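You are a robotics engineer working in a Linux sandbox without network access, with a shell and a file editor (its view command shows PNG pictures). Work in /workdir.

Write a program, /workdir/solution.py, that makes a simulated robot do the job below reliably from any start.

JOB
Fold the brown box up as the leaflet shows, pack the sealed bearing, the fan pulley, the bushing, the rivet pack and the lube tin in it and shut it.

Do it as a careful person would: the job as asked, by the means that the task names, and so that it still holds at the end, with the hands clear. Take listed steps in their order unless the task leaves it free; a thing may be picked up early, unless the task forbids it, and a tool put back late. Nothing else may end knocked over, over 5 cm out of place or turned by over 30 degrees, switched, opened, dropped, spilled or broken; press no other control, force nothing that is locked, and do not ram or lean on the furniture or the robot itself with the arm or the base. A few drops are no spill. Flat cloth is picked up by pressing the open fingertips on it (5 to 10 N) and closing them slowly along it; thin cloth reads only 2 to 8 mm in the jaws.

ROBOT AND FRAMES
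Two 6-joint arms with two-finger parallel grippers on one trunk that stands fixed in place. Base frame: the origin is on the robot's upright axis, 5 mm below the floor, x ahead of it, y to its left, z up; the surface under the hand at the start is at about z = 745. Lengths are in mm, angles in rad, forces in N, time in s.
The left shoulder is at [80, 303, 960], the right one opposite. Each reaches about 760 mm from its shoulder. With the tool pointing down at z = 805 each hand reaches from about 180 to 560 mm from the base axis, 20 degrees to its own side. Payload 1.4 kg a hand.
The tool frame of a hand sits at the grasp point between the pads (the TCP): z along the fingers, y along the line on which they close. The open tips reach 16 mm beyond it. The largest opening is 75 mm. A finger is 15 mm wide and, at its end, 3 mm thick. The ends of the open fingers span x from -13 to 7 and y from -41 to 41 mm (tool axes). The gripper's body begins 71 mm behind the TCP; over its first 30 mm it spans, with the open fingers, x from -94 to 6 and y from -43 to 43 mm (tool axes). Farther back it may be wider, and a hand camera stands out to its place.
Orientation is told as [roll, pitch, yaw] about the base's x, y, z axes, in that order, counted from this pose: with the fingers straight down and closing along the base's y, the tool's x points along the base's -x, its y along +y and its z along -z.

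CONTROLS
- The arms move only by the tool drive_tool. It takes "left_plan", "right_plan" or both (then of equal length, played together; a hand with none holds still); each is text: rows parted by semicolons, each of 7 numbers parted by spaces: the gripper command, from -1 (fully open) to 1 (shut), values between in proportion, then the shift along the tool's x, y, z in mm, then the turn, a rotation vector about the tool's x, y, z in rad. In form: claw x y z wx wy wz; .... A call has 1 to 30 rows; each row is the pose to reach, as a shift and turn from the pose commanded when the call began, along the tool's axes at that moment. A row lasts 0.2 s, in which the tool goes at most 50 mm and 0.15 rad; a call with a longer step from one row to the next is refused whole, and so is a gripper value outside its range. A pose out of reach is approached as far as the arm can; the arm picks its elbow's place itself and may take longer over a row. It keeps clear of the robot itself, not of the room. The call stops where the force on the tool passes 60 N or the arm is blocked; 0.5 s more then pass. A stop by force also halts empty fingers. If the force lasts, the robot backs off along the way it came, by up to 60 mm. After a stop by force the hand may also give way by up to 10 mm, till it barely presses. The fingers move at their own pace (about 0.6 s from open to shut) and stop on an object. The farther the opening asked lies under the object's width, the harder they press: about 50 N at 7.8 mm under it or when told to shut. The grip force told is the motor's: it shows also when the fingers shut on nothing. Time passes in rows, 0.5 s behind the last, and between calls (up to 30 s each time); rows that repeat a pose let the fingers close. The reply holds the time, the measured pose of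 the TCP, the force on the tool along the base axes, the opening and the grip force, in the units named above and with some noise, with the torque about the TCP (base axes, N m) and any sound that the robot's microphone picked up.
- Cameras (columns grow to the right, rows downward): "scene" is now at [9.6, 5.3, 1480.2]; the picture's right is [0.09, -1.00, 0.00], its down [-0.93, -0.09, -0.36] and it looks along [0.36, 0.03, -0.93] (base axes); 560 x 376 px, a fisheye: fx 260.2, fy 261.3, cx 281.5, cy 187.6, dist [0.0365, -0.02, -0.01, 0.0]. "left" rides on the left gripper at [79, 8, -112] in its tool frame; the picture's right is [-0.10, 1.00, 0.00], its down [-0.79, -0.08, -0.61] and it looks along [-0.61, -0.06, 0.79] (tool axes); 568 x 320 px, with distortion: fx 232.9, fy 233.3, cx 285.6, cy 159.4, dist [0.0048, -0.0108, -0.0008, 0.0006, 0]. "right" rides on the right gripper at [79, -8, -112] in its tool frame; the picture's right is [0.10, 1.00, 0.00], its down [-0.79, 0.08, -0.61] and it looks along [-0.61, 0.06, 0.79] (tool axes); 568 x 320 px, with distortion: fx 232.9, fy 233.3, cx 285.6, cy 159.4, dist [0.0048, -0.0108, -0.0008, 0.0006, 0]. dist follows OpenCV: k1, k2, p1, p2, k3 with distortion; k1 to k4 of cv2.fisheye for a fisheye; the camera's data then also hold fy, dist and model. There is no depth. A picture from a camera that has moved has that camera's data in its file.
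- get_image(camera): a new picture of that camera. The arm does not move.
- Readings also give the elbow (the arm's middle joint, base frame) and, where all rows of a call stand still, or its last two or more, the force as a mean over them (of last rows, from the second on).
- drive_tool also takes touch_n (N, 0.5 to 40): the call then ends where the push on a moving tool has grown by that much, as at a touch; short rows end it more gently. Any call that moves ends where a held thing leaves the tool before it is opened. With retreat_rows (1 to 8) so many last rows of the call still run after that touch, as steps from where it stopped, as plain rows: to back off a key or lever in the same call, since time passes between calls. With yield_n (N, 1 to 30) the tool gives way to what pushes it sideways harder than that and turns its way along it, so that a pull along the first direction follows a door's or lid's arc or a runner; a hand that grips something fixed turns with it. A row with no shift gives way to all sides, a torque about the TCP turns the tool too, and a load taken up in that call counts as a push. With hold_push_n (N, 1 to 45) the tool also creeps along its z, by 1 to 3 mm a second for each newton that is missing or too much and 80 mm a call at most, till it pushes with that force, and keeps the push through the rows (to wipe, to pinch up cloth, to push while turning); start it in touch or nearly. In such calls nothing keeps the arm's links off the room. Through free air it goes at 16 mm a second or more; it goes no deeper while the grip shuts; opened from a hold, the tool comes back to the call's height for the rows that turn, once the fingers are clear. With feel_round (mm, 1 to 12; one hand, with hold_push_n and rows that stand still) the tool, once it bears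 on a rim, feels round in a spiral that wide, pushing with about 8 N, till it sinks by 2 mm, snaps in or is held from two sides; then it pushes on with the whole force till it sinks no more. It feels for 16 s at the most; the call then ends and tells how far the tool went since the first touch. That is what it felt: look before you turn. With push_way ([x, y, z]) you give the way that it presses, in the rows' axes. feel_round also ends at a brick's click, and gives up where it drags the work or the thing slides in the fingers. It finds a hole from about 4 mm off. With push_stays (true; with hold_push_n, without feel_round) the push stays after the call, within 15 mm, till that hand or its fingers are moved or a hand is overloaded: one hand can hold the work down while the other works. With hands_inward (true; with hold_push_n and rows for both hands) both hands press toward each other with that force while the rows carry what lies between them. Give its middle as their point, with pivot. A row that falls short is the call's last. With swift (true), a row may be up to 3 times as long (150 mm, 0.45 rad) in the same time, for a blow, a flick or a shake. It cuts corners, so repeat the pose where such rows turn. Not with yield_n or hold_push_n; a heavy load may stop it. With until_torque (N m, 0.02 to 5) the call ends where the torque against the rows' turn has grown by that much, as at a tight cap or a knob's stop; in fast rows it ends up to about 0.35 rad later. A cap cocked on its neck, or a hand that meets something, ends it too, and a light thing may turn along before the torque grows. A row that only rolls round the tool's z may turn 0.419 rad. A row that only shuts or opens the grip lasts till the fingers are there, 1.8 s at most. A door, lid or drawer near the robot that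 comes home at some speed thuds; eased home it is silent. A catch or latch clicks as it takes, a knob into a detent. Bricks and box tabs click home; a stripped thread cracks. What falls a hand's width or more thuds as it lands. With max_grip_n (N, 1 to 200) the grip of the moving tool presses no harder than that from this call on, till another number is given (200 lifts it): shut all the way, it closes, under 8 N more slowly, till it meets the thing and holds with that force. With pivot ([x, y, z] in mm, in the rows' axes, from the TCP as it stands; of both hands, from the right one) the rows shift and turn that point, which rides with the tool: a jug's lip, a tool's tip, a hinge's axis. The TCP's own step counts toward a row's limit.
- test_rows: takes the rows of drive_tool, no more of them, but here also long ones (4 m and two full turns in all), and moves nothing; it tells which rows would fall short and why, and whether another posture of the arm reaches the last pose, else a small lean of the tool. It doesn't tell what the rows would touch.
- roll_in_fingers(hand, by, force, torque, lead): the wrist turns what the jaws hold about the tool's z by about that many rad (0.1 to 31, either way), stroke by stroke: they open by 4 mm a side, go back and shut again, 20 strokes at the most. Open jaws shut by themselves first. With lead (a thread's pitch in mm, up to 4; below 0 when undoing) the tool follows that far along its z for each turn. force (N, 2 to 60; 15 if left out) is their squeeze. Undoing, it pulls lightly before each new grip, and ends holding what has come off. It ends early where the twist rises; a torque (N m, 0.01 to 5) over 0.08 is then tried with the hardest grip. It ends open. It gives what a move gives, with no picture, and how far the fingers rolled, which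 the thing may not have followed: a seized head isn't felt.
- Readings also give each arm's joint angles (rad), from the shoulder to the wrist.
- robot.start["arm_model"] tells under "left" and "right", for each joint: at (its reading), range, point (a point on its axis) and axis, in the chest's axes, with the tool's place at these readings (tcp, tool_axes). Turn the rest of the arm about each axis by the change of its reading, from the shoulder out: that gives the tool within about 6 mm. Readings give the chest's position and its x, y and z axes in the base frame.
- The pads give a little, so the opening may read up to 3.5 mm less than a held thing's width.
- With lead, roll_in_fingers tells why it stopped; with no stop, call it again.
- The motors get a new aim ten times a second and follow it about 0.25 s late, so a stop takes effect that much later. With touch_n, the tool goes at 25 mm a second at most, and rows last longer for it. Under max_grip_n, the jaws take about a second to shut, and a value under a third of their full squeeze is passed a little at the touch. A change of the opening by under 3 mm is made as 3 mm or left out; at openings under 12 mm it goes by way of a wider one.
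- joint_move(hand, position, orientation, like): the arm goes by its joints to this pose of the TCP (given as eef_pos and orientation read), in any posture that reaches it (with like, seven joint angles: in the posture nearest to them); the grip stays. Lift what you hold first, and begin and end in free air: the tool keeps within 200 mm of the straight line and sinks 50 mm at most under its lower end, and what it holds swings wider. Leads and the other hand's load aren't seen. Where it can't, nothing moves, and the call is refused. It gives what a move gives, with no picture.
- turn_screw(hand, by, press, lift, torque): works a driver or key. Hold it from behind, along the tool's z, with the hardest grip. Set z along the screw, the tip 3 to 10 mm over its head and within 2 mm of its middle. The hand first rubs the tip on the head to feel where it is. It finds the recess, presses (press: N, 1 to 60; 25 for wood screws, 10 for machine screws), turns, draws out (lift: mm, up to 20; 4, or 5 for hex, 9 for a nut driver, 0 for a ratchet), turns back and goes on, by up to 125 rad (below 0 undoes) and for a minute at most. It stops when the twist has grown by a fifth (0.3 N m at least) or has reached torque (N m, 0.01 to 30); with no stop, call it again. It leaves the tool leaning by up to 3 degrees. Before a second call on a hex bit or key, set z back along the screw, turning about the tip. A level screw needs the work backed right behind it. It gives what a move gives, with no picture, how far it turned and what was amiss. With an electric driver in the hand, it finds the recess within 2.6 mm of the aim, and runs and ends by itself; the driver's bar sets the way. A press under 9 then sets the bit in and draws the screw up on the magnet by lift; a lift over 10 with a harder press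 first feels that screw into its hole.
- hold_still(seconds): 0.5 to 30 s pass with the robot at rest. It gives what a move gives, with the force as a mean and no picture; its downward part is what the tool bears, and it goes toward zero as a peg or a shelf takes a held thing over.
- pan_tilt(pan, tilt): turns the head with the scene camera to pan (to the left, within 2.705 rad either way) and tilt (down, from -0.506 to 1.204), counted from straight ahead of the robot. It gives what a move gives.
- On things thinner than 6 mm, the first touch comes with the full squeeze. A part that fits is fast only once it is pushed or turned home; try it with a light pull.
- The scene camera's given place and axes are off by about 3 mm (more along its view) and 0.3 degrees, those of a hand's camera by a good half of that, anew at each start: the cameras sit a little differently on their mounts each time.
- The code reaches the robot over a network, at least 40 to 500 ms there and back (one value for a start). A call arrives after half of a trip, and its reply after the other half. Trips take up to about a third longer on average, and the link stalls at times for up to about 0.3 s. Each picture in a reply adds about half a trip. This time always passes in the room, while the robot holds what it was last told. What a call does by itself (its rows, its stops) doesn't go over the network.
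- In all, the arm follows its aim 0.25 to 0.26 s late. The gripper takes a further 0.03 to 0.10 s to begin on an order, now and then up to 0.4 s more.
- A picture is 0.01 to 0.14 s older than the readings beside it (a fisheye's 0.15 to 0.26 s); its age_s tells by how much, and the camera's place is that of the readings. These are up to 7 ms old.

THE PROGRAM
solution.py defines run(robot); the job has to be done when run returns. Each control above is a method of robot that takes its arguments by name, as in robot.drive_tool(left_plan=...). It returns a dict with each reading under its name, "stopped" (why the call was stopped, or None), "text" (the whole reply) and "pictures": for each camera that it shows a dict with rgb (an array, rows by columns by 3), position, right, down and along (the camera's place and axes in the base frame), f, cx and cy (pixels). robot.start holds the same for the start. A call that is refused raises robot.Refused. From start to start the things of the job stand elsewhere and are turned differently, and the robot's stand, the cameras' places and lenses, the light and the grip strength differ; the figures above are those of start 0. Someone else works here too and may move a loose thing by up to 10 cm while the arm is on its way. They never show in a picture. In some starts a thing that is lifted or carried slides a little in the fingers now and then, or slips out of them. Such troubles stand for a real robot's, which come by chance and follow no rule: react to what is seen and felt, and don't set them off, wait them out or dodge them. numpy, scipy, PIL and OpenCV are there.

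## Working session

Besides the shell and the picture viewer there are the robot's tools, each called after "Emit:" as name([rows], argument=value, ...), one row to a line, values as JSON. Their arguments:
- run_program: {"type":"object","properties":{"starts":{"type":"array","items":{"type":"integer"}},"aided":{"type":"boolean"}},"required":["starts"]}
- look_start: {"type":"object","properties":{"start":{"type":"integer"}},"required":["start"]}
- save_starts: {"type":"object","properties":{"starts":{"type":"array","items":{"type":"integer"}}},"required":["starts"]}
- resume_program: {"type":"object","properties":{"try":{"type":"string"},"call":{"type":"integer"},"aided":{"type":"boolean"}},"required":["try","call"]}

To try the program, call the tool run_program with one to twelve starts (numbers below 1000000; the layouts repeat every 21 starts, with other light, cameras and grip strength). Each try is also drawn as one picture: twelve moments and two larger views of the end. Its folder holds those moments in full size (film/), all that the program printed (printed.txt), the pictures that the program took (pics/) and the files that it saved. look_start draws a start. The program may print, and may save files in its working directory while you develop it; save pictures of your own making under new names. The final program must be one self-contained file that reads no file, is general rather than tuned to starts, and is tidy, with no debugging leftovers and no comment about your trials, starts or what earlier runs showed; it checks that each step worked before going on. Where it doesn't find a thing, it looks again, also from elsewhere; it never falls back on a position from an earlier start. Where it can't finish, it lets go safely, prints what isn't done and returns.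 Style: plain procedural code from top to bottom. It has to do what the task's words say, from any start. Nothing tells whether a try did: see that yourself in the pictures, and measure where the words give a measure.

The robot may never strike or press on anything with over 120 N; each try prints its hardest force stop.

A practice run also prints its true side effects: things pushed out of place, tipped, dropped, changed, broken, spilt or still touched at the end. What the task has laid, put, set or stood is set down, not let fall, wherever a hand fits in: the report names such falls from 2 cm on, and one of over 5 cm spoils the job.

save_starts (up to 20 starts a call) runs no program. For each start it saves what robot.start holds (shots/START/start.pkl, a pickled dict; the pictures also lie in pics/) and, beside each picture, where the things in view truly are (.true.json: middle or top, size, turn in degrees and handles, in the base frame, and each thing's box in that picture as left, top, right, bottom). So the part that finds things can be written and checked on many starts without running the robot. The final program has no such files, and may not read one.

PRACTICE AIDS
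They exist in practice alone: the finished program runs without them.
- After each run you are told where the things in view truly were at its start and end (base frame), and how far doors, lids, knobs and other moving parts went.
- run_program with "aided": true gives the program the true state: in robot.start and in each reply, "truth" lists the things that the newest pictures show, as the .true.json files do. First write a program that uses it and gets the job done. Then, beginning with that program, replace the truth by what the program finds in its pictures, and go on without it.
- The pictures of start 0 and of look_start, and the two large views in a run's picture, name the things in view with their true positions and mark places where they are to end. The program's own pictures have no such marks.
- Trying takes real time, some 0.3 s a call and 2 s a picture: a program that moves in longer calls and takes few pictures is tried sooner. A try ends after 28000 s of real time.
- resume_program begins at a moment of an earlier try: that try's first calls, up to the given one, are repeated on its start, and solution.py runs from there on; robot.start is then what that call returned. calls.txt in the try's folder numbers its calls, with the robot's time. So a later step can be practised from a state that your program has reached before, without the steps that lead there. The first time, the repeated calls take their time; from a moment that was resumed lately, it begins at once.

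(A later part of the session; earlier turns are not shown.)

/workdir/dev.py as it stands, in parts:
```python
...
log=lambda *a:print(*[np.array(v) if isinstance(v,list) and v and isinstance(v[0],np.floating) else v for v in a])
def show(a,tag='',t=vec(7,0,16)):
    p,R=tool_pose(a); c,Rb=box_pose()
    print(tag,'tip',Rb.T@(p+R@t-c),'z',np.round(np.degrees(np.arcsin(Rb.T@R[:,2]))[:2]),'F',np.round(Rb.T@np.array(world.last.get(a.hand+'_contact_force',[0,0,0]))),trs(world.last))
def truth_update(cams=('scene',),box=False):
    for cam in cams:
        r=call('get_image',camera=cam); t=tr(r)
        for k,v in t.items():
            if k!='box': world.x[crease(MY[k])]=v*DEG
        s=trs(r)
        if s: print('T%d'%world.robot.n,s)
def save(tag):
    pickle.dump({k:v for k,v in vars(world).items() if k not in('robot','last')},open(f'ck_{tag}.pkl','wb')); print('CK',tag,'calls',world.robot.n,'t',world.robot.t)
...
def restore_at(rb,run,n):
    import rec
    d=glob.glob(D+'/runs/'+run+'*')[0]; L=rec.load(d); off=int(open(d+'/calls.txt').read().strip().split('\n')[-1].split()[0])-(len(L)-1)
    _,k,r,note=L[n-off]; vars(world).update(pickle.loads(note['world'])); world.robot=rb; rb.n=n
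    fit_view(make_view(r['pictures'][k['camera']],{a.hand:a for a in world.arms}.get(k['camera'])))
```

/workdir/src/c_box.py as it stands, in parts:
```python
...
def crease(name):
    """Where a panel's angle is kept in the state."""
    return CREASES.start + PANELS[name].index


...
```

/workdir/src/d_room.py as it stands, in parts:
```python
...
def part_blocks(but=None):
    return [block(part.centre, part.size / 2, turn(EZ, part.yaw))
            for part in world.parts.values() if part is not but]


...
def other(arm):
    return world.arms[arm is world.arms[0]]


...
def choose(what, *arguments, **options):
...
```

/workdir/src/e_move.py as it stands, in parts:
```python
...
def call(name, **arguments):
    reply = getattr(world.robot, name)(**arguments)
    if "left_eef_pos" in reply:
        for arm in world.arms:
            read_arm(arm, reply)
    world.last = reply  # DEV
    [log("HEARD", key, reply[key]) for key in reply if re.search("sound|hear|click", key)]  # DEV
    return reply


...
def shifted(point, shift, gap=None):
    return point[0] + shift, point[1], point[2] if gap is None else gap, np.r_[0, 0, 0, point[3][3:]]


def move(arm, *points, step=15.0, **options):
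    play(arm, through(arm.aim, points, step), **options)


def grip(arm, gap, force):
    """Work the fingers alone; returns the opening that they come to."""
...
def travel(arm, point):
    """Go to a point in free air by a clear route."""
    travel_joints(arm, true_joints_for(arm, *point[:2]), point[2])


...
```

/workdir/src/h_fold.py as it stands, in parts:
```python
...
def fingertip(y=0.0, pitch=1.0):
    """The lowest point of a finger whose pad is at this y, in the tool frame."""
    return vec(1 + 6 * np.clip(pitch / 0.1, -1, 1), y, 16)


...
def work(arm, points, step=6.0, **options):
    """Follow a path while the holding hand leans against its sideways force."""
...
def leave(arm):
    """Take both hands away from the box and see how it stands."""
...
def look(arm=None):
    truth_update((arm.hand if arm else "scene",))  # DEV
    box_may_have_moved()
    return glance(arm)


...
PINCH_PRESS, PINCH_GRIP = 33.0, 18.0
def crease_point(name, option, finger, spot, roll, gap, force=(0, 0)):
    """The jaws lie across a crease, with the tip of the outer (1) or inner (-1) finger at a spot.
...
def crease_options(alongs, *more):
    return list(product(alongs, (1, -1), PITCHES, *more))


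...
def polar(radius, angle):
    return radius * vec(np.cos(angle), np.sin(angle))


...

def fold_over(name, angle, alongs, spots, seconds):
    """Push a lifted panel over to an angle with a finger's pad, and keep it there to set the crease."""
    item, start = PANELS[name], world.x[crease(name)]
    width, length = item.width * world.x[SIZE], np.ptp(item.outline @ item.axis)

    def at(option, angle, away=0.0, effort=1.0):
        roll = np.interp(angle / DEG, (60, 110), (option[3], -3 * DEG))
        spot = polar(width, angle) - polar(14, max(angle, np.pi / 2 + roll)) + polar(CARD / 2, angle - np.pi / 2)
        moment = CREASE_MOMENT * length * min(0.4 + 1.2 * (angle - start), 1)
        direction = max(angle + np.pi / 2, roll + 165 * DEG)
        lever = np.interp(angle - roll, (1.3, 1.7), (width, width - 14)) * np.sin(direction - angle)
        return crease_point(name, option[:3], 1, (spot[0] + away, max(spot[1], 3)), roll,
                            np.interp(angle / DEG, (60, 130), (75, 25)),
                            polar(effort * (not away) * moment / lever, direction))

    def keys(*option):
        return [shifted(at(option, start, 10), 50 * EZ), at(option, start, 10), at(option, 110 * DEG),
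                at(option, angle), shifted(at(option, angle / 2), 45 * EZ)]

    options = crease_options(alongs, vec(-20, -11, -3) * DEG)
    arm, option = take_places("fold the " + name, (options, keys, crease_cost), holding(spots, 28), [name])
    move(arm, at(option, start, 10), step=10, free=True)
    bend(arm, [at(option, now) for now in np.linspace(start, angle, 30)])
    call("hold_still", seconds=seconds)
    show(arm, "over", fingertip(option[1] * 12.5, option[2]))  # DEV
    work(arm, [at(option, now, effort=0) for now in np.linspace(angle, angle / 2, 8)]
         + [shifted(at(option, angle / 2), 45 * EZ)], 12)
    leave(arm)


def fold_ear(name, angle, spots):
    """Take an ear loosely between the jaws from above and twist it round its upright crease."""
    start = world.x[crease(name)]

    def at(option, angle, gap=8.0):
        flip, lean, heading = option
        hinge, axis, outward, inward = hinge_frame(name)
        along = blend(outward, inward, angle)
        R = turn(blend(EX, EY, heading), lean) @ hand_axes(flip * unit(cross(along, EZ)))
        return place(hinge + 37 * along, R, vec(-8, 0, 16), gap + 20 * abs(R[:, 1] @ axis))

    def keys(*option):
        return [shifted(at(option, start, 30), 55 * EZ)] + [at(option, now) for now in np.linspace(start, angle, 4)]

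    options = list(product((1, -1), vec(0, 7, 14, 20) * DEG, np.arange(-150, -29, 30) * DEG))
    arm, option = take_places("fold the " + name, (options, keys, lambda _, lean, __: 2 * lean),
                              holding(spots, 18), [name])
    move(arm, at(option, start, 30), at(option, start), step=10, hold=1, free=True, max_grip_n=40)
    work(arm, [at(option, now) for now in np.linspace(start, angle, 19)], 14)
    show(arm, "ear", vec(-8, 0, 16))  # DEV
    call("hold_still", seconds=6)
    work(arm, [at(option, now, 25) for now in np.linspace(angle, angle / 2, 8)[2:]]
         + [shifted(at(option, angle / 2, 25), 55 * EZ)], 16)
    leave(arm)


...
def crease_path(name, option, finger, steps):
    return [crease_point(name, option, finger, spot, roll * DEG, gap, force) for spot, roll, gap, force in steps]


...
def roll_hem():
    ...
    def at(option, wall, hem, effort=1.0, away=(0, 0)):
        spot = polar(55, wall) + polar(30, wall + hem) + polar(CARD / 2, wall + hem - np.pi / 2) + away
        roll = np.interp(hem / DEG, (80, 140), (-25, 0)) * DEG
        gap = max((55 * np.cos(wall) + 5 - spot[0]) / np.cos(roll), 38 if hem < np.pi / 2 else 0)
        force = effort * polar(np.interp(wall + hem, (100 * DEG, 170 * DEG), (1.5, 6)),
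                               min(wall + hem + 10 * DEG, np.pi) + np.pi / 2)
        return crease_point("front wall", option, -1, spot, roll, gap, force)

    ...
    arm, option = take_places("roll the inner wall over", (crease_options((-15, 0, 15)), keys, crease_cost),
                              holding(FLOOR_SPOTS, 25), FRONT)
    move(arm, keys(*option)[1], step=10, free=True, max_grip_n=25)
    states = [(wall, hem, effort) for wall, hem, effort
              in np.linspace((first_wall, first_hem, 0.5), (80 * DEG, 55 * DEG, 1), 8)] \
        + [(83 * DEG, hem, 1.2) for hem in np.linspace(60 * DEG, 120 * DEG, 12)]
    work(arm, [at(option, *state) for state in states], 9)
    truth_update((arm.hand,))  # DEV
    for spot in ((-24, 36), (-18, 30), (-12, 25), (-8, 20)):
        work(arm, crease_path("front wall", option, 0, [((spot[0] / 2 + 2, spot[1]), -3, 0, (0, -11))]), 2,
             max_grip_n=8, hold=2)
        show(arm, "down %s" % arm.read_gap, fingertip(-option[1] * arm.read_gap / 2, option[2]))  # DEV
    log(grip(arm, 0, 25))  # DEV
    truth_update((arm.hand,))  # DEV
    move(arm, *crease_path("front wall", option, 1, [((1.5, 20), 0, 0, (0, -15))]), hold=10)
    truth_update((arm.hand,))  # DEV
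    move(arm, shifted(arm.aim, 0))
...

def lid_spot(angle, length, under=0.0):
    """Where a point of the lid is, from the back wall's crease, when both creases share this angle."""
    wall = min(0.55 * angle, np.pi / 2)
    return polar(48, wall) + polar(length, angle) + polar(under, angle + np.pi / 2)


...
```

```bash
cd /workdir && cat dev.py exp.py solution.py dry.py rec.py lg.py mont.py; ls runs; ls shots/18 shots/18/pics; cat shots/18/pics/*scene*.true.json | head -c 5000
```

```text
import glob,os,pickle
D=os.path.dirname(os.path.abspath(__file__))
for f in sorted(glob.glob(D+'/src/*.py')): exec(compile(open(f).read(),f,'exec'))
np.set_printoptions(suppress=True,precision=1,linewidth=200)
SH={'left side':'Ls','right side':'Rs','left front ear':'Lfe','right front ear':'Rfe','left back ear':'Lbe','right back ear':'Rbe','front wall':'F','wall top':'T','inner wall':'I','back wall':'B','lid':'Lid','lid flap':'Fl','left lid wing':'Lw','right lid wing':'Rw'}
MY={v:k.replace('lid flap','flap').replace('lid wing','wing') for k,v in SH.items()}
def tr(r):
    o={}
    for t in r.get('truth',[]):
        if 'now' in t and t['name'][10:] in SH: o[SH[t['name'][10:]]]=t['now']
        if t['name']=='brown box': o['box']=(*t['centre'],t['yaw'],t['tilt'])
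    return o
_seen={}
def trs(r,all=False):
    o=[]
    for k,v in sorted(tr(r).items()):
        v=tuple(int(a) for a in v) if k=='box' else round(v)
        if all or np.abs(np.subtract(_seen.get(k,0),v)).max()>(2 if k=='box' else 1): o.append(f'{k}={v}'.replace(' ','')); _seen[k]=v
    return ' '.join(o)
log=lambda *a:print(*[np.array(v) if isinstance(v,list) and v and isinstance(v[0],np.floating) else v for v in a])
def show(a,tag='',t=vec(7,0,16)):
    p,R=tool_pose(a); c,Rb=box_pose()
    print(tag,'tip',Rb.T@(p+R@t-c),'z',np.round(np.degrees(np.arcsin(Rb.T@R[:,2]))[:2]),'F',np.round(Rb.T@np.array(world.last.get(a.hand+'_contact_force',[0,0,0]))),trs(world.last))
def truth_update(cams=('scene',),box=False):
    for cam in cams:
        r=call('get_image',camera=cam); t=tr(r)
        for k,v in t.items():
            if k!='box': world.x[crease(MY[k])]=v*DEG
        s=trs(r)
        if s: print('T%d'%world.robot.n,s)
def save(tag):
    pickle.dump({k:v for k,v in vars(world).items() if k not in('robot','last')},open(f'ck_{tag}.pkl','wb')); print('CK',tag,'calls',world.robot.n,'t',world.robot.t)
def restore(rb,f):
    vars(world).update(pickle.load(open(glob.glob(D+'/runs/'+f.replace('/','*/ck_')+'.pkl')[0],'rb'))); world.robot=rb
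def setup18(rb):
    begin(rb); world.x[BOX]=380,-100,742,5*DEG
    world.parts={n:SimpleNamespace(centre=vec(*c),size=vec(*s),yaw=y*DEG) for n,c,s,y in(('b',(631,-260,748),(52,52,15),0),('p',(410,-363,751),(56,56,21),0),('u',(295,-346,749),(37,37,17),0),('r',(462,314,750),(64,41,20),-128),('t',(443,445,750),(48,48,20),0))}
    world.furniture=[block((740,30,840),(90,220,100))]
    for a in world.arms: take_control(a)
    for a in world.arms: rest(a)
    call('pan_tilt',pan=-.1,tilt=1.05); truth_update()
def snapshot(): return {'world':pickle.dumps({k:v for k,v in vars(world).items() if k not in('robot','last','views')})}
def overlay(view,k=2):
    im=cv2.resize(view.picture['rgb'][...,::-1],None,fx=k,fy=k,interpolation=cv2.INTER_CUBIC)
    cs,_=cv2.findContours(cv2.resize(np.uint8(view.hidden>0),None,fx=k,fy=k),cv2.RETR_LIST,cv2.CHAIN_APPROX_NONE); cv2.drawContours(im,cs,-1,(255,0,255),1)
    e=getattr(view,'edges',None) or visible_edges(view,world.x,camera_pose(view,world.x)); off=getattr(view,'offset',np.zeros(len(e.panel)))
    for p,o,b in zip(e.pixels,off,e.beyond):
        cv2.circle(im,tuple(np.int32(((p+.5)*k-.5)*16)),20,(0,255,0) if abs(o)<1.2 else (0,0,255) if np.isfinite(o) else (255,255,0) if b>=0 else (0,255,255),-1,cv2.LINE_AA,4)
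    return im[::-1,::-1].copy() if view.arm else im
def sheet(ims,n=2,f='v/a.png'):
    h=max(i.shape[0] for i in ims); w=max(i.shape[1] for i in ims); ims=[np.pad(i,((0,h-i.shape[0]),(0,w-i.shape[1]),(0,0))) for i in ims]
    while len(ims)%n: ims.append(ims[0]*0)
    cv2.imwrite(f,np.vstack([np.hstack(ims[i:i+n]) for i in range(0,len(ims),n)]))
def restore_at(rb,run,n):
    import rec
    d=glob.glob(D+'/runs/'+run+'*')[0]; L=rec.load(d); off=int(open(d+'/calls.txt').read().strip().split('\n')[-1].split()[0])-(len(L)-1)
    _,k,r,note=L[n-off]; vars(world).update(pickle.loads(note['world'])); world.robot=rb; rb.n=n
    fit_view(make_view(r['pictures'][k['camera']],{a.hand:a for a in world.arms}.get(k['camera'])))
from dev import *
def run(rb):
    restore_at(rb,'022',193); L,R=world.arms
    roll_hem(); save('hem')
import sys,traceback
sys.path.insert(0,'/workdir')
import rec, exp
def run(robot):
    try: exp.run(rec.Rec(robot))
    except Exception as e: print('EXC',repr(e),[f'{f.name}:{f.lineno}' for f in traceback.extract_tb(e.__traceback__)[1:]])
"""kinematic dry run of exp.run: catches coding and planning errors"""
import sys,time,traceback,pickle,numpy as np
import dev,exp
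from dev import *
class Fake:
    n=0;t=0;note={};start=pickle.load(open('shots/18/start.pkl','rb'))
    class Refused(Exception):pass
def send(arms,commands,**o):
    Fake.n+=1;Fake.t+=len(commands)*.2+.9
    for k,a in enumerate(arms):
        a.command,a.gap=commands[-1,k,:6],commands[-1,k,6]; a.q=getattr(a,'_read',a.command); a.read_gap=max(a.gap,getattr(dev,'FAKEGAP',0))
    return len(commands)
pc=dev.plan_commands
def plan(arm,*a):
    p=pc(arm,*a); arm._read=p.read; return p
dev.plan_commands=plan; dev.send_rows=send
def nop(*a,**k): return 1
for m in(dev,exp):
    for f in('call','glance','truth_update','show','look'): setattr(m,f,nop)
    m.save=lambda t:print('CK',t,Fake.n,round(Fake.t))
def wrap_(f,g):
    o=getattr(dev,f,None)
    def h(*a,**k):
        t=time.time(); r=o(*a,**k); g(*a); print('   cpu %.1f'%(time.time()-t)); return r
    if o: setattr(exp,f,h); setattr(dev,f,h)
def st(**k):
    for n,v in k.items(): world.x[crease(MY.get(n,n))]=v*DEG
wrap_('lift_edge',lambda n,*a:st(**{n:26}) if n!='wall top' else st(T=1,I=24))
wrap_('fold_over',lambda n,a,*_:st(**{n:.6*a/DEG})); wrap_('fold_ear',lambda n,a,*_:st(**{n:.57*a/DEG}))
wrap_('raise_front',lambda *a:st(F=52,T=1,I=28)); wrap_('roll_hem',lambda *a:st(F=90,T=90,I=90,Ls=90,Rs=90,Lfe=90,Rfe=90))
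wrap_('raise_lid',lambda *a:st(B=35,Lid=20))
import collections; world.last=collections.defaultdict(str)
exp.run(Fake())
import pickle,time
class Rec:
    def __init__(s,robot):
        s.r=robot; s.start=robot.start; s.Refused=robot.Refused; s.f=open('log.pkl','wb'); s.note={}; s.n=0; s.t=0
        pickle.dump(('start',{},robot.start,{}),s.f)
    def __getattr__(s,name):
        fn=getattr(s.r,name)
        def g(**k):
            t=time.time(); r=fn(**k); s.n+=1; s.t=r.get('time',s.t)
            pickle.dump((name,k,r,dict(s.note,wall=time.time()-t,n=s.n)),s.f); s.f.flush(); s.note={}
            return r
        return g
def load(d):
    L=[]
    with open(d+'/log.pkl','rb') as f:
        while True:
            try: L.append(pickle.load(f))
            except EOFError: return L
import sys,glob,rec
from dev import *
d=sorted(glob.glob(f'runs/{sys.argv[1]}*'))[-1]; L=rec.load(d)
a,b=[int(v) if v else None for v in sys.argv[2].split(':')]
for i,(n,k,r,_) in list(enumerate(L))[a:b]:
    s=f"{i} {n[:5]} t={r.get('time')} "
    for h in('left','right'):
        if h+'_plan' in k:
            s+=f"{h[0]} n={k[h+'_plan'].count(';')+1} p={np.array(r[h+'_eef_pos']).round()} g={r[h+'_finger_gap']} G={r[h+'_grip_force']} F={np.array(r[h+'_contact_force']).round()} "
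            if len(sys.argv)>3: s+=str(np.array(r[h+'_joint angles'])[JOINTS].round(2).tolist())
    print(s,r.get('stopped') or '',[(q[:30],r[q]) for q in r if 'reach' in q or 'sound' in q or 'heard' in q] or '',trs(r))
import sys,cv2,glob,numpy as np
d=sys.argv[1]
if not d.startswith('runs'): d=sorted(glob.glob(f'runs/{d}*'))[-1]
sel=sys.argv[2:]; fs=sorted(glob.glob(d+'/pics/*.png'),key=lambda f:int(f.split('/')[-1].split('_')[0]))
if sel and ':' in sel[0]:
    a=[int(v) if v else None for v in sel[0].split(':')]
    fs=[f for f in fs if len(sel)<2 or sel[1] in f.split('/')[-1]][slice(*a)]
elif sel: fs=[f for f in fs if str(int(f.split('/')[-1].split('_')[0])) in sel]
ims=[]
for f in fs:
    im=cv2.imread(f)
    im=cv2.resize(im[70:250,120:440],(568,320),interpolation=cv2.INTER_CUBIC) if 'scene' in f else im[::-1,::-1].copy()
    cv2.putText(im,f.split('/')[-1][:-4],(4,16),0,.5,(0,255,255),1); ims.append(im)
n=3 if len(ims)>4 else 2
while len(ims)%n: ims.append(ims[0]*0)
cv2.imwrite('v/a.png',np.vstack([np.hstack(ims[i:i+n]) for i in range(0,len(ims),n)]))
004_start4
005_start4
006_start18
007_start18
008_start18
009_start18
010_start18
011_start18
013_start18
014_start18
015_start18
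016_start18
017_start18
018_start18
019_start18
020_start18
021_start18
022_start18
023_start18
024_start18
shots/18:
pics
start.pkl

shots/18/pics:
000_left.json
000_left.png
000_left.true.json
000_right.json
000_right.png
000_right.true.json
000_scene.json
000_scene.png
000_scene.true.json
{"time_s": 0.0, "things": [{"name": "brown box", "centre": [380.0, -100.0, 742.0], "size": [203.0, 183.0, 3.0], "yaw": 5.0, "tilt": 0, "foot_top_z": [740.0, 743.0], "box": [292, 276, 361, 338]}, {"name": "sealed bearing", "centre": [631.0, -260.0, 748.0], "size": [52.0, 50.0, 15.0], "yaw": 115.0, "tilt": 0, "foot_top_z": [740.0, 755.0], "box": [356, 236, 370, 250]}, {"name": "brown box inside", "top": [380.0, -98.0, 743.0], "size": [176.0, 146.0], "yaw": 5.0}, {"name": "fan pulley", "centre": [410.0, -363.0, 751.0], "size": [56.0, 54.0, 21.0], "yaw": 34.0, "tilt": 0, "foot_top_z": [740.0, 762.0], "box": [391, 287, 410, 306]}, {"name": "bushing", "centre": [295.0, -346.0, 749.0], "size": [37.0, 36.0, 17.0], "yaw": -121.0, "tilt": 0, "foot_top_z": [740.0, 757.0], "box": [393, 321, 409, 336]}, {"name": "rivet pack", "centre": [462.0, 314.0, 750.0], "size": [64.0, 41.0, 20.0], "yaw": -128.0, "tilt": 0, "foot_top_z": [740.0, 760.0], "box": [189, 260, 211, 282]}, {"name": "lube tin", "centre": [443.0, 445.0, 750.0], "size": [48.0, 48.0, 20.0], "yaw": -180.0, "tilt": 0, "foot_top_z": [740.0, 760.0], "box": [162, 268, 172, 278]}, {"name": "brown box wall top", "centre": [393.0, -243.0, 742.0], "moves": "turns", "axis": [-1.0, -0.08, 0.0], "pivot": [392.0, -239.0, 742.0], "now": -0.0, "shut_open": [90.0, 0.0], "box": [355, 275, 378, 334]}, {"name": "brown box inner wall", "centre": [395.0, -270.0, 742.0], "handles": [[396.0, -285.0, 742.0]], "moves": "turns", "axis": [-1.0, -0.08, 0.0], "pivot":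 [393.0, -246.0, 742.0], "now": 0.0, "shut_open": [90.0, 0.0], "box": [357, 273, 393, 333]}, {"name": "brown box lid", "centre": [361.0, 125.0, 742.0], "moves": "turns", "axis": [1.0, 0.08, 0.0], "pivot": [369.0, 39.0, 742.0], "now": 0.0, "shut_open": [90.0, 0.0], "box": [214, 278, 278, 337]}, {"name": "brown box front wall", "centre": [390.0, -216.0, 742.0], "moves": "turns", "axis": [-1.0, -0.08, 0.0], "pivot": [388.0, -191.0, 742.0], "now": -0.0, "shut_open": [90.0, 0.0], "box": [343, 274, 377, 336]}, {"name": "brown box back wall", "centre": [371.0, 15.0, 742.0], "moves": "turns", "axis": [1.0, 0.08, 0.0], "pivot": [373.0, -9.0, 742.0], "now": -0.0, "shut_open": [90.0, 0.0], "box": [276, 278, 295, 338]}, {"name": "brown box left lid wing", "centre": [246.0, 119.0, 742.0], "handles": [[232.0, 128.0, 742.0]], "moves": "turns", "axis": [-0.08, 1.0, 0.0], "pivot": [265.0, 117.0, 742.0], "now": 0.0, "shut_open": [90.0, 0.0], "box": [221, 334, 276, 350]}, {"name": "brown box left front ear", "centre": [265.0, -228.0, 742.0], "handles": [[277.0, -250.0, 742.0]], "moves": "turns", "axis": [-1.0, -0.08, 0.0], "pivot": [262.0, -199.0, 742.0], "now": -0.0, "shut_open": [90.0, 0.0], "box": [353, 332, 377, 349]}, {"name": "brown box left back ear", "centre": [246.0, 4.0, 742.0], "handles": [[254.0, 25.0, 742.0]], "moves": "turns", "axis": [1.0, 0.08, 0.0], "pivot": [247.0, -23.0, 742.0], "now": 0.0, "shut_open": [90.0, 0.0], "box": [276, 339, 296, 353]}, {"name": "brown box lid flap", "centre": [352.0, 231.0, 742.0], "handles": [[351.0, 243.0, 742.0]], "moves": "turns", "axis": [1.0, 0.08, 0.0], "pivot": [354.0, 211.0, 742.0], "now": 0.0, "shut_open": [90.0, 0.0], "box": [202, 278, 229, 333]}]}
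```

View /workdir/start0/pics/000_scene.png

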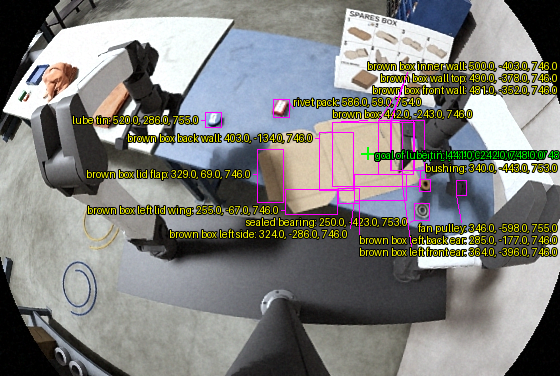

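```bash
cd /workdir && cat runs/024_start18/printed.txt; ls runs/024_start18 runs/024_start18/pics runs/024_start18/film; cat runs/023_start18/printed.txt | head -60
```

```text
pair roll the inner wall over right [0.0, -1.0, 0.17] [0.0, 50.0, 0.52, 0.61] 0.96
T197 F=47 I=23 Lbe=74 Ls=78 Rbe=74 Rfe=76 Rs=77 T=2 box=(437,-91,742,1,0)
T201 F=91 I=84 Lfe=93 Ls=80 Rfe=93 T=14
down 27.8 tip [  0.2 -65.3  45.7] z [10.  4.] F [-4. -1. 16.] I=99 Lfe=91 Rfe=91 T=11
down 26.4 tip [  1.  -68.8  43.1] z [10.  3.] F [-1.  0. 18.] I=107 Ls=82
down 25.6 tip [  0.8 -69.6  40.4] z [10.  3.] F [-2.  0. 19.] I=111
down 24.3 tip [  1.4 -70.9  37.5] z [11.  3.] F [-2.  1. 20.] I=114 Ls=84 T=16
17.3
T207 I=128 Ls=86 T=18
T209 T=21
T216 F=51 I=76 Lfe=81 Ls=82 Rfe=81 T=8 box=(440,-92,742,1,0)
CK hem calls 217 t 510.2
runs/024_start18:
calls.txt
ck_hem.pkl
film
film.png
log.pkl
pics
printed.txt
solution.py

runs/024_start18/film:
00_465s.png
01_465s.png
02_465s.png
03_465s.png
04_491s.png
05_491s.png
06_510s.png
07_510s.png
08_511s.png
09_511s.png
10_511s.png
11_511s.png

runs/024_start18/pics:
240_scene.json
240_scene.png
244_right.json
244_right.png
245_right.json
245_right.png
248_right.json
248_right.png
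255_right.json
255_right.png
257_right.json
257_right.png
264_scene.json
264_scene.png
265_scene.json
265_scene.png
pair roll the inner wall over right [0.0, -1.0, 0.17] [0.0, 50.0, 0.52, 0.61] 0.96
T197 F=47 I=23 Lbe=74 Ls=78 Rbe=74 Rfe=76 Rs=77 T=2 box=(437,-91,742,1,0)
T201 F=62 I=30 Lfe=82 Rfe=82 T=4
hem 37 37.3 tip [  -1.4 -117.6   77.4] z [10. 25.] F [0. 0. 0.] 
T203 F=85 I=40 Lfe=88 Rfe=88 T=7
hem 55 37.3 tip [ -1.1 -79.8  76.3] z [10. 25.] F [0. 0. 0.] 
T205 I=52 T=11
hem 74 37.5 tip [ -0.8 -73.1  69.4] z [10. 25.] F [0. 0. 0.] 
T207 F=88 I=62 T=14
hem 93 37.6 tip [ -0.8 -66.7  62.4] z [10. 20.] F [0. 0. 0.] 
T209 I=82
hem 112 34.8 tip [ -0.7 -65.8  53.3] z [10. 13.] F [0. 0. 0.] 
T211 I=90 Lfe=90 Ls=80 Rfe=90 T=12
hem 131 31.9 tip [ -0.7 -64.9  50.1] z [10.  6.] F [0. 0. 0.] 
T213 I=100 T=10
hem 150 27.4 tip [  0.4 -67.7  46.2] z [10.  3.] F [0. 0. 0.] 
down 21.6 tip [  0.8 -73.3  46.3] z [10.  4.] F [-3. -1. 21.] F=90 I=107 Ls=82 T=7
18.5
T216 I=113
T218 I=118
T225 F=51 I=69 Rfe=81 T=4
CK hem calls 226 t 512.8
choose lift the right wing left [0.0, 1.0, 0.17] 0.66
T228 Rs=82
lift [72.0, 62.5] tip [ 59.6 242.5  -1.1] z [ 28. -10.] F [-0. -1. 26.] Rw=58 box=(433,-90,742,1,0)
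T236 box=(439,-92,742,0,0)
pair fold the right wing left [0.0, -1.0, -0.17, -0.05] [-55.0, 130.0, 3.14, 0.26] 0.49
T241 Rw=26
CUT left hand out of reach, approached as far as the arm can ['row 2 (row 2: the arm would meet the other arm; short by 9.0 mm and 0.017 rad)']
CUT left hand out of reach, approached as far as the arm can ['row 1 (row 1: the arm would meet the other arm; short by 4.0 mm and 0.035 rad)']
0.9 Rw=38 | 1.0 Rw=49 | 1.1 Lid=4 Rw=66 box=(442,-92,742,0,0) | 1.0 Lid=0 Rw=111 | 1.0 Rw=123 | 1.2 Rw=132
over tip [ 77.9 244.1  17.5] z [ -4. -10.] F [3. 1. 3.] 
T259 Lfe=81
choose lift the left wing left [0.0, -1.0, 0.35] 0.93
T262 Rw=81
lift [66.5, 55.9] tip [-75.6 241.3   0.3] z [-31. -20.] F [-1.  0. 28.] Lw=59 box=(438,-90,742,1,0)
T270 Lw=27 box=(445,-88,742,1,0)
pair fold the left wing left [0.0, -1.0, 0.35, -0.35] [0.0, 75.0, 1.57, 0.26] -0.18
0.9 Lw=45 | 0.8 Lid=4 Lw=62 box=(448,-89,742,-1,0) | 0.7 Lid=2 Lw=83 | 0.7 Lid=0 Lw=92 | 0.8 Lw=104 | 0.8 Lw=142
over tip [-63.8 239.7  12.3] z [  4. -20.] F [-5.  2.  6.] Lw=145
T289 Lw=86
choose lift the flap left [-40.0, 1.0, 0.35] 0.73
lift [67.4, 57.6] tip [-40.4 287.1  -1.8] z [20. 30.] F [ 0.  1. 29.] Fl=60 box=(449,-85,742,0,0)
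T300 Fl=27
pair fold the flap left [-40.0, 1.0, 0.7, -0.35] [0.0, 165.0, 3.67, 0.61] -0.07
0.9 Fl=49 | 0.8 Fl=79 | 0.6 Fl=111 box=(452,-84,742,0,0) | 0.5 Fl=128 | 0.5 Fl=145 | 0.5 Fl=165
over tip [-37.  281.9   6.5] z [40. -3.] F [-1.  1.  4.] 
T319 Fl=99
CK flap calls 320 t 719.0
```

```bash
cd /workdir && python - <<'E'
s=open('src/h_fold.py').read()
a=s.index('    for spot in ((-24, 36)'); b=s.index('def lid_spot')
s=s[:a]+'''    for spot in ((-32, 36), (-27, 28), (-22, 22)):
        work(arm, crease_path("front wall", option, -1, [(spot, -8, 34, (2, -12))]), 3, hold=2)
        show(arm, "down %s" % arm.read_gap, fingertip(-option[1] * arm.read_gap / 2, option[2]))  # DEV
    work(arm, crease_path("front wall", option, 1, [((1.5, 20), -3, 0, (0, -12))]), 3, max_grip_n=200, hold=5)
    show(arm, "squeeze %s" % arm.read_gap, fingertip(-option[1] * arm.read_gap / 2, option[2]))  # DEV
    log(world.last["text"][-200:])  # DEV
    call("hold_still", seconds=4)
    truth_update((arm.hand, other(arm).hand))  # DEV
    move(arm, *crease_path("front wall", option, 1, [((1.5, 20), 8, 0, (0, -25))]), hold=10)
    show(arm, "squeeze %s" % arm.read_gap, fingertip(-option[1] * arm.read_gap / 2, option[2]))  # DEV
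    call("hold_still", seconds=4)
    truth_update((arm.hand,))  # DEV
    move(arm, shifted(arm.aim, 0))
    grip(arm, 30, 25)
    move(arm, shifted(arm.aim, 60 * EZ))
    leave(arm)


'''+s[b:]
s=s.replace("polar(55, wall) + polar(30, wall + hem)","polar(55, wall) + polar(35, wall + hem)")
open('src/h_fold.py','w').write(s)
E
timeout 100 python dry.py
```

```text
pair roll the inner wall over right [0.0, -1.0, 0.17] [0.0, 50.0, 0.52, 0.61] 0.96

   cpu 0.3
CK hem 16 45
```

Emit:
resume_program(try="022_start18", call=193, aided=true)

```text
start 18: the program ran to its end; ended at 520 s after 26 calls; force stops 0; side effects: none; picture: runs/025_start18/film.png
truly, at the start (base frame, mm): brown box middle [380.0, -100.0, 742.0], turned 5.0 degrees; sealed bearing middle [631.0, -260.0, 748.0], turned 115.0 degrees; brown box inside top [380.0, -98.0, 743.0], turned 5.0 degrees; fan pulley middle [410.0, -363.0, 751.0], turned 34.0 degrees; bushing middle [295.0, -346.0, 749.0], turned -121.0 degrees; rivet pack middle [462.0, 314.0, 750.0], turned -128.0 degrees; lube tin middle [443.0, 445.0, 750.0], turned -180.0 degrees; brown box wall top middle [393.0, -243.0, 742.0], turned to -0.0 degrees (shut 90.0, open 0.0); brown box inner wall middle [395.0, -270.0, 742.0], turned to 0.0 degrees (shut 90.0, open 0.0); brown box lid middle [361.0, 125.0, 742.0], turned to 0.0 degrees (shut 90.0, open 0.0); brown box front wall middle [390.0, -216.0, 742.0], turned to -0.0 degrees (shut 90.0, open 0.0); brown box back wall middle [371.0, 15.0, 742.0], turned to -0.0 degrees (shut 90.0, open 0.0); brown box left lid wing middle [246.0, 119.0, 742.0], turned to 0.0 degrees (shut 90.0, open 0.0); brown box left front ear middle [265.0, -228.0, 742.0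], turned to -0.0 degrees (shut 90.0, open 0.0); brown box left back ear middle [246.0, 4.0, 742.0], turned to 0.0 degrees (shut 90.0, open 0.0); brown box lid flap middle [352.0, 231.0, 742.0], turned to 0.0 degrees (shut 90.0, open 0.0)
truly, at the end (base frame, mm): brown box middle [440.0, -91.0, 742.0], turned 1.0 degrees; sealed bearing middle [631.0, -260.0, 748.0], turned 115.0 degrees; brown box inside top [440.0, -89.0, 743.0], turned 1.0 degrees; fan pulley middle [410.0, -363.0, 751.0], turned 34.0 degrees; bushing middle [295.0, -346.0, 749.0], turned -121.0 degrees; rivet pack middle [462.0, 314.0, 750.0], turned -128.0 degrees; lube tin middle [443.0, 445.0, 750.0], turned -180.0 degrees; brown box left front ear middle [366.0, -185.0, 770.0], turned to 81.3 degrees (shut 90.0, open 0.0); brown box left lid wing middle [319.0, 136.0, 742.0], turned to 0.1 degrees (shut 90.0, open 0.0); brown box wall top middle [443.0, -212.0, 783.0], turned to 37.5 degrees (shut 90.0, open 0.0); brown box inner wall middle [442.0, -190.0, 795.0], turned to 68.8 degrees (shut 90.0, open 0.0); brown box lid flap middle [433.0, 242.0, 742.0], turned to 0.0 degrees (shut 90.0, open 0.0); brown box left side middle [335.0, -93.0, 766.0], turned to 82.2 degrees (shut 90.0, open 0.0); brown box front wall middle [442.0, -197.0, 761.0], turned to 51.7 degrees (shut 90.0, open 0.0); brown box lid middle [435.0, 136.0, 742.0], turned to 0.0 degrees (shut 90.0, open 0.0); brown box right front ear middle [518.0, -181.0, 769.0], turned to 81.5 degrees (shut 90.0, open 0.0)
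truly, parts that move: brown box wall top turns from 90 (shut) to 0 (open) degrees: -0 at the start, -0 to 65.9 on the way, 37.5 at the end; brown box inner wall turns from 90 (shut) to 0 (open) degrees: 0 at the start, 0 to 120.3 on the way, 68.8 at the end; brown box lid turns from 90 (shut) to 0 (open) degrees: 0 at the start, 0 to 0 on the way, 0 at the end; brown box front wall turns from 90 (shut) to 0 (open) degrees: -0 at the start, -0 to 90.7 on the way, 51.7 at the end; brown box back wall turns from 90 (shut) to 0 (open) degrees: -0 at the start, -0 to 0.9 on the way, -0 at the end; brown box left lid wing turns from 90 (shut) to 0 (open) degrees: 0 at the start, 0 to 0.1 on the way, 0.1 at the end; brown box left front ear turns from 90 (shut) to 0 (open) degrees: -0 at the start, -0 to 91.7 on the way, 81.3 at the end; brown box left back ear turns from 90 (shut) to 0 (open) degrees: 0 at the start, 0 to 74.1 on the way, 74.1 at the end
pair roll the inner wall over right [0.0, -1.0, 0.17] [0.0, 50.0, 0.52, 0.61] 0.96
T197 F=47 I=23 Lbe=74 Ls=78 Rbe=74 Rfe=76 Rs=77 T=2 box=(437,-91,742,1,0)
T201 F=91 I=91 Lfe=92 Ls=80 Rfe=92 T=12
down 35.1 tip [  0.4 -61.4  41.5] z [10.  7.] F [-2.  1. 14.] I=101
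down 35.0 tip [  1.1 -64.7  36.4] z [10.  8.] F [-1.  0. 16.] I=107 Ls=83 T=17
down 35.1 tip [  1.3 -67.4  32.5] z [10.  9.] F [-0.  1. 17.] I=111 T=23
squeeze 8.7 tip [ -2.2 -87.4  10.3] z [10.  2.] F [-3.  3.  7.] I=120 Lfe=90 Ls=88 Rfe=90 T=59
nts allow a turn about the tool's z of: [1.745, -2.443]
chest position: [-0.3, 0.1, 960.0]
chest axes: [[1.0, 0.0, 0.0004], [0.0, 1.0, -0.0001], [-0.0004, 0.0001, 1.0]]
head pan, tilt: [-0.099, 1.052]
squeeze 9.0 tip [ -0.4 -84.2   9.4] z [ 9. -4.] F [-2. -5. 19.] I=114 T=66
T218 F=52 I=69 Lfe=81 Ls=82 Rfe=82 T=38 box=(440,-91,742,1,0)
CK hem calls 219 t 519.2
```

```bash
cd /workdir && python - <<'E'
s=open('src/h_fold.py').read()
a=s.index('    log(world.last["text"][-200:])'); b=s.index('def lid_spot')
s=s[:a]+'''    for roll in (12, 20, 28):
        work(arm, crease_path("front wall", option, 0, [((-3.5, 20), 0, 17, (0, 0)), ((-3.5, 28), -3, 17, (0, 4))]), 3, hold=2)
        show(arm, "up %s" % arm.read_gap, fingertip(-option[1] * arm.read_gap / 2, option[2]))  # DEV
        truth_update((arm.hand,))  # DEV
        grip(arm, 0, 35)
        truth_update((arm.hand,))  # DEV
        p, R, gap, force = crease_path("front wall", option, 0, [((-2, 27), roll, 0, (0, -12))])[0]
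        work(arm, [(p, R, gap, force + np.r_[0, 0, 0, 0, -option[1] * 55, 0])], 3, hold=4)
        show(arm, "roll %s" % arm.read_gap, fingertip(-option[1] * arm.read_gap / 2, option[2]))  # DEV
        call("hold_still", seconds=4)
        truth_update((arm.hand, other(arm).hand))  # DEV
    work(arm, crease_path("front wall", option, 0, [((-3.5, 28), 0, 30, (0, 0))]), 3)
    move(arm, shifted(arm.aim, 60 * EZ))
    leave(arm)


'''+s[b:]
open('src/h_fold.py','w').write(s)
s=open('src/e_move.py').read()
s=s.replace('''[log("HEARD", key, reply[key]) for key in reply if re.search("sound|hear|click", key)]''','''[log("HEARD", line) for line in reply["text"].split("\\n") if re.search("sound|hear|click|thud", line)]''')
open('src/e_move.py','w').write(s)
E
timeout 100 python dry.py
```

```text
pair roll the inner wall over right [0.0, -1.0, 0.17] [0.0, 50.0, 0.52, 0.61] 0.96
   cpu 0.3
CK hem 23 69
```

Emit:
resume_program(try="022_start18", call=193, aided=true)

```text
start 18: the program ran to its end; ended at 549 s after 43 calls; force stops 0; side effects: none; picture: runs/026_start18/film.png
truly, at the start (base frame, mm): brown box middle [380.0, -100.0, 742.0], turned 5.0 degrees; sealed bearing middle [631.0, -260.0, 748.0], turned 115.0 degrees; brown box inside top [380.0, -98.0, 743.0], turned 5.0 degrees; fan pulley middle [410.0, -363.0, 751.0], turned 34.0 degrees; bushing middle [295.0, -346.0, 749.0], turned -121.0 degrees; rivet pack middle [462.0, 314.0, 750.0], turned -128.0 degrees; lube tin middle [443.0, 445.0, 750.0], turned -180.0 degrees; brown box wall top middle [393.0, -243.0, 742.0], turned to -0.0 degrees (shut 90.0, open 0.0); brown box inner wall middle [395.0, -270.0, 742.0], turned to 0.0 degrees (shut 90.0, open 0.0); brown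 box lid middle [361.0, 125.0, 742.0], turned to 0.0 degrees (shut 90.0, open 0.0); brown box front wall middle [390.0, -216.0, 742.0], turned to -0.0 degrees (shut 90.0, open 0.0); brown box back wall middle [371.0, 15.0, 742.0], turned to -0.0 degrees (shut 90.0, open 0.0); brown box left lid wing middle [246.0, 119.0, 742.0], turned to 0.0 degrees (shut 90.0, open 0.0); brown box left front ear middle [265.0, -228.0, 742.0], turned to -0.0 degrees (shut 90.0, open 0.0); brown box left back ear middle [246.0, 4.0, 742.0], turned to 0.0 degrees (shut 90.0, open 0.0); brown box lid flap middle [352.0, 231.0, 742.0], turned to 0.0 degrees (shut 90.0, open 0.0)
truly, at the end (base frame, mm): brown box middle [441.0, -88.0, 742.0], turned 2.0 degrees; sealed bearing middle [631.0, -260.0, 748.0], turned 115.0 degrees; brown box inside top [441.0, -86.0, 743.0], turned 2.0 degrees; fan pulley middle [410.0, -363.0, 751.0], turned 34.0 degrees; bushing middle [295.0, -346.0, 749.0], turned -121.0 degrees; rivet pack middle [462.0, 314.0, 750.0], turned -128.0 degrees; lube tin middle [443.0, 445.0, 750.0], turned -180.0 degrees; brown box left front ear middle [371.0, -178.0, 766.0], turned to 89.6 degrees (shut 90.0, open 0.0); brown box left lid wing middle [319.0, 139.0, 742.0], turned to 0.1 degrees (shut 90.0, open 0.0); brown box lid flap middle [432.0, 245.0, 742.0], turned to 0.0 degrees (shut 90.0, open 0.0); brown box wall top middle [443.0, -176.0, 790.0], turned to 84.7 degrees (shut 90.0, open 0.0); brown box left side middle [339.0, -90.0, 766.0], turned to 89.6 degrees (shut 90.0, open 0.0); brown box front wall middle [444.0, -180.0, 766.0], turned to 89.4 degrees (shut 90.0, open 0.0); brown box inner wall middle [443.0, -172.0, 767.0], turned to 94.4 degrees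 (shut 90.0, open 0.0); brown box lid middle [435.0, 138.0, 742.0], turned to 0.0 degrees (shut 90.0, open 0.0); brown box left back ear middle [363.0, 6.0, 766.0], turned to 74.1 degrees (shut 90.0, open 0.0)
truly, parts that move: brown box wall top turns from 90 (shut) to 0 (open) degrees: -0 at the start, -0 to 93.8 on the way, 84.7 at the end; brown box inner wall turns from 90 (shut) to 0 (open) degrees: 0 at the start, 0 to 123 on the way, 94.4 at the end; brown box lid turns from 90 (shut) to 0 (open) degrees: 0 at the start, 0 to 0 on the way, 0 at the end; brown box front wall turns from 90 (shut) to 0 (open) degrees: -0 at the start, -0 to 90.8 on the way, 89.4 at the end; brown box back wall turns from 90 (shut) to 0 (open) degrees: -0 at the start, -0 to 1 on the way, -0 at the end; brown box left lid wing turns from 90 (shut) to 0 (open) degrees: 0 at the start, 0 to 0.1 on the way, 0.1 at the end; brown box left front ear turns from 90 (shut) to 0 (open) degrees: -0 at the start, -0 to 92 on the way, 89.6 at the end; brown box left back ear turns from 90 (shut) to 0 (open) degrees: 0 at the start, 0 to 74.1 on the way, 74.1 at the end
pair roll the inner wall over right [0.0, -1.0, 0.17] [0.0, 50.0, 0.52, 0.61] 0.96
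T197 F=47 I=23 Lbe=74 Ls=78 Rbe=74 Rfe=76 Rs=77 T=2 box=(437,-91,742,1,0)
T201 F=91 I=86 Lfe=92 Ls=80 Rfe=92 T=13
down 35.1 tip [ -0.8 -61.2  43.3] z [10.  8.] F [-2.  0. 15.] I=98
down 35.0 tip [ -0.1 -64.4  38. ] z [10.  8.] F [-1.  0. 17.] I=105 Ls=82 T=17
down 35.2 tip [ -0.3 -66.9  33.5] z [10.  8.] F [-2.  2. 18.] I=110 Ls=84 T=22
squeeze 8.4 tip [ -0.5 -86.4  22.3] z [10.  1.] F [-3.  2. 12.] I=123 Lfe=90 Ls=88 Rfe=90 T=56
up 16.7 tip [ -3.8 -77.8  20.1] z [9. 2.] F [ 4.  1. -8.] I=121 T=45
T209 I=123 T=54
roll 12.2 tip [ -2.6 -82.7  14.6] z [  8. -10.] F [-2. -4.  6.] I=107 T=73
up 17.1 tip [ -2.6 -75.8  24.9] z [9. 3.] F [ 3.  1. -6.] F=89 T=56 box=(439,-88,742,1,0)
T217 I=120 T=58
HEARD heard: click, click
roll 15.0 tip [ -1.1 -80.3  19.6] z [  9. -17.] F [-2. -5. 11.] F=91 I=89 T=91
up 15.7 tip [  5.7 -75.8  39.2] z [12.  4.] F [ 2.  1. -1.] I=106 T=73
roll 13.0 tip [  5.4 -80.8  34.3] z [ 11. -26.] F [-2. -1. 17.] I=87 Ls=90 T=94
T235 F=89 I=94 T=85
CK hem calls 236 t 548.1
```

```bash
cd /workdir
cp src/h_fold.py old/h_fold_twohand.py && python - <<'E'
s=open('src/h_fold.py').read()
a=s.index('def fold_over('); b=s.index('def fold_ear')
s=s[:a]+'''def fold_panel(name, angle, alongs):
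    width = PANELS[name].width * world.x[SIZE]

    def at(option, anchor, roll, gap, press=0.0, order=None):
        p, R, _, force = crease_point(name, option, -1, (-anchor, CARD / 2), roll * DEG, gap, (0, -press))
        return p, R, order or gap, force

    def keys(*option):
        return [shifted(at(option, 69 - width, 0, 75), 55 * EZ), at(option, 69 - width, 0, 75, PINCH_PRESS),
                at(option, 69 - width, 31, 65, PINCH_PRESS - 4), at(option, 45, 28, 25, PINCH_PRESS - 4)]

    def tell(tag):  # DEV
        show(arm, "%s %s" % (tag, arm.read_gap), fingertip(-option[1] * arm.read_gap / 2, option[2]))  # DEV

    arm, option = choose("fold the " + name, crease_options(alongs), keys, crease_cost, blocks=part_blocks())
    travel(arm, keys(*option)[0])
    look(arm)
    anchor = 69 - width
    move(arm, shifted(at(option, anchor, -2.3, 75), 8 * EZ), step=10, free=True)
    move(arm, *[at(option, anchor, -2.3, 75, press) for press in (0, 4, PINCH_PRESS)], step=3)
    gap = grip(arm, 40, PINCH_GRIP)
    tell("grip")  # DEV
    move(arm, at(option, anchor, 15, gap - 2, PINCH_PRESS, 40), at(option, anchor, 31, gap - 8, PINCH_PRESS, 40), step=6)
    tell("one")  # DEV
    move(arm, at(option, anchor, 28, 75, PINCH_PRESS), at(option, anchor, 0, 75, PINCH_PRESS), step=6)
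    gap = grip(arm, 40, PINCH_GRIP)
    tell("grip")  # DEV
    move(arm, at(option, anchor, 12, gap - 8, PINCH_PRESS, gap - 14), at(option, anchor, 22, anchor, PINCH_PRESS), step=2, hold=5)
    tell("two")  # DEV
    move(arm, at(option, anchor, 10, 75, 20), at(option, anchor, 10, 75, 3), shifted(at(option, anchor, 10, 75), 6 * EZ), step=4)
    move(arm, shifted(at(option, anchor, 15, 75), 45 * EZ), free=True)
    look(arm)
    anchor = min(69 - width * np.cos(world.x[crease(name)]), 48)
    move(arm, shifted(at(option, anchor, 3, 75), 40 * EZ), shifted(at(option, anchor, 3, 75), 8 * EZ), step=10, free=True)
    move(arm, *[at(option, anchor, 3, 75, press) for press in (0, 4, PINCH_PRESS)], step=3)
    roll = 28 * DEG
    last = (anchor * np.sin(angle) + CARD / 2 * (1 + np.cos(angle))) / np.sin(angle - roll)
    move(arm, at(option, anchor, 8, anchor + 2, PINCH_PRESS), at(option, anchor, 28, anchor * np.cos(roll), PINCH_PRESS), step=3, max_grip_n=30)
    tell("three")  # DEV
    move(arm, at(option, anchor, 28, last, PINCH_PRESS, last - 2), step=2, hold=2)
    tell("four %.1f %.1f" % (anchor, last))  # DEV
    call("hold_still", seconds=8)
    tell("held")  # DEV
    move(arm, at(option, anchor, 25, anchor, 25), at(option, anchor, 8, 70, 15), at(option, anchor, 8, 70, 3),
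         shifted(at(option, anchor, 8, 70), 6 * EZ), step=4)
    move(arm, shifted(at(option, anchor, 15, 75), 55 * EZ), free=True)
    look(arm)
    leave(arm)


'''+s[b:]
open('src/h_fold.py','w').write(s)
E
cat > exp.py <<'E'
from dev import *
def run(rb):
    restore_at(rb,'026',236); L,R=world.arms
    fold_panel('right wing',158*DEG,(-25,0,25))
    fold_panel('left wing',158*DEG,(-25,0,25))
    fold_panel('flap',168*DEG,(-25,0,25)); save('flap')
E
sed -i "s/^wrap_('fold_over'/wrap_('fold_panel'/" dry.py; timeout 100 python dry.py
```

```text
choose fold the right wing left [0.0, 1.0, 0.17] 0.65
   cpu 0.2
choose fold the left wing left [0.0, -1.0, 0.17] 0.69
   cpu 0.2
choose fold the flap left [-25.0, 1.0, 0.17] 0.84
   cpu 0.2
CK flap 51 146
```

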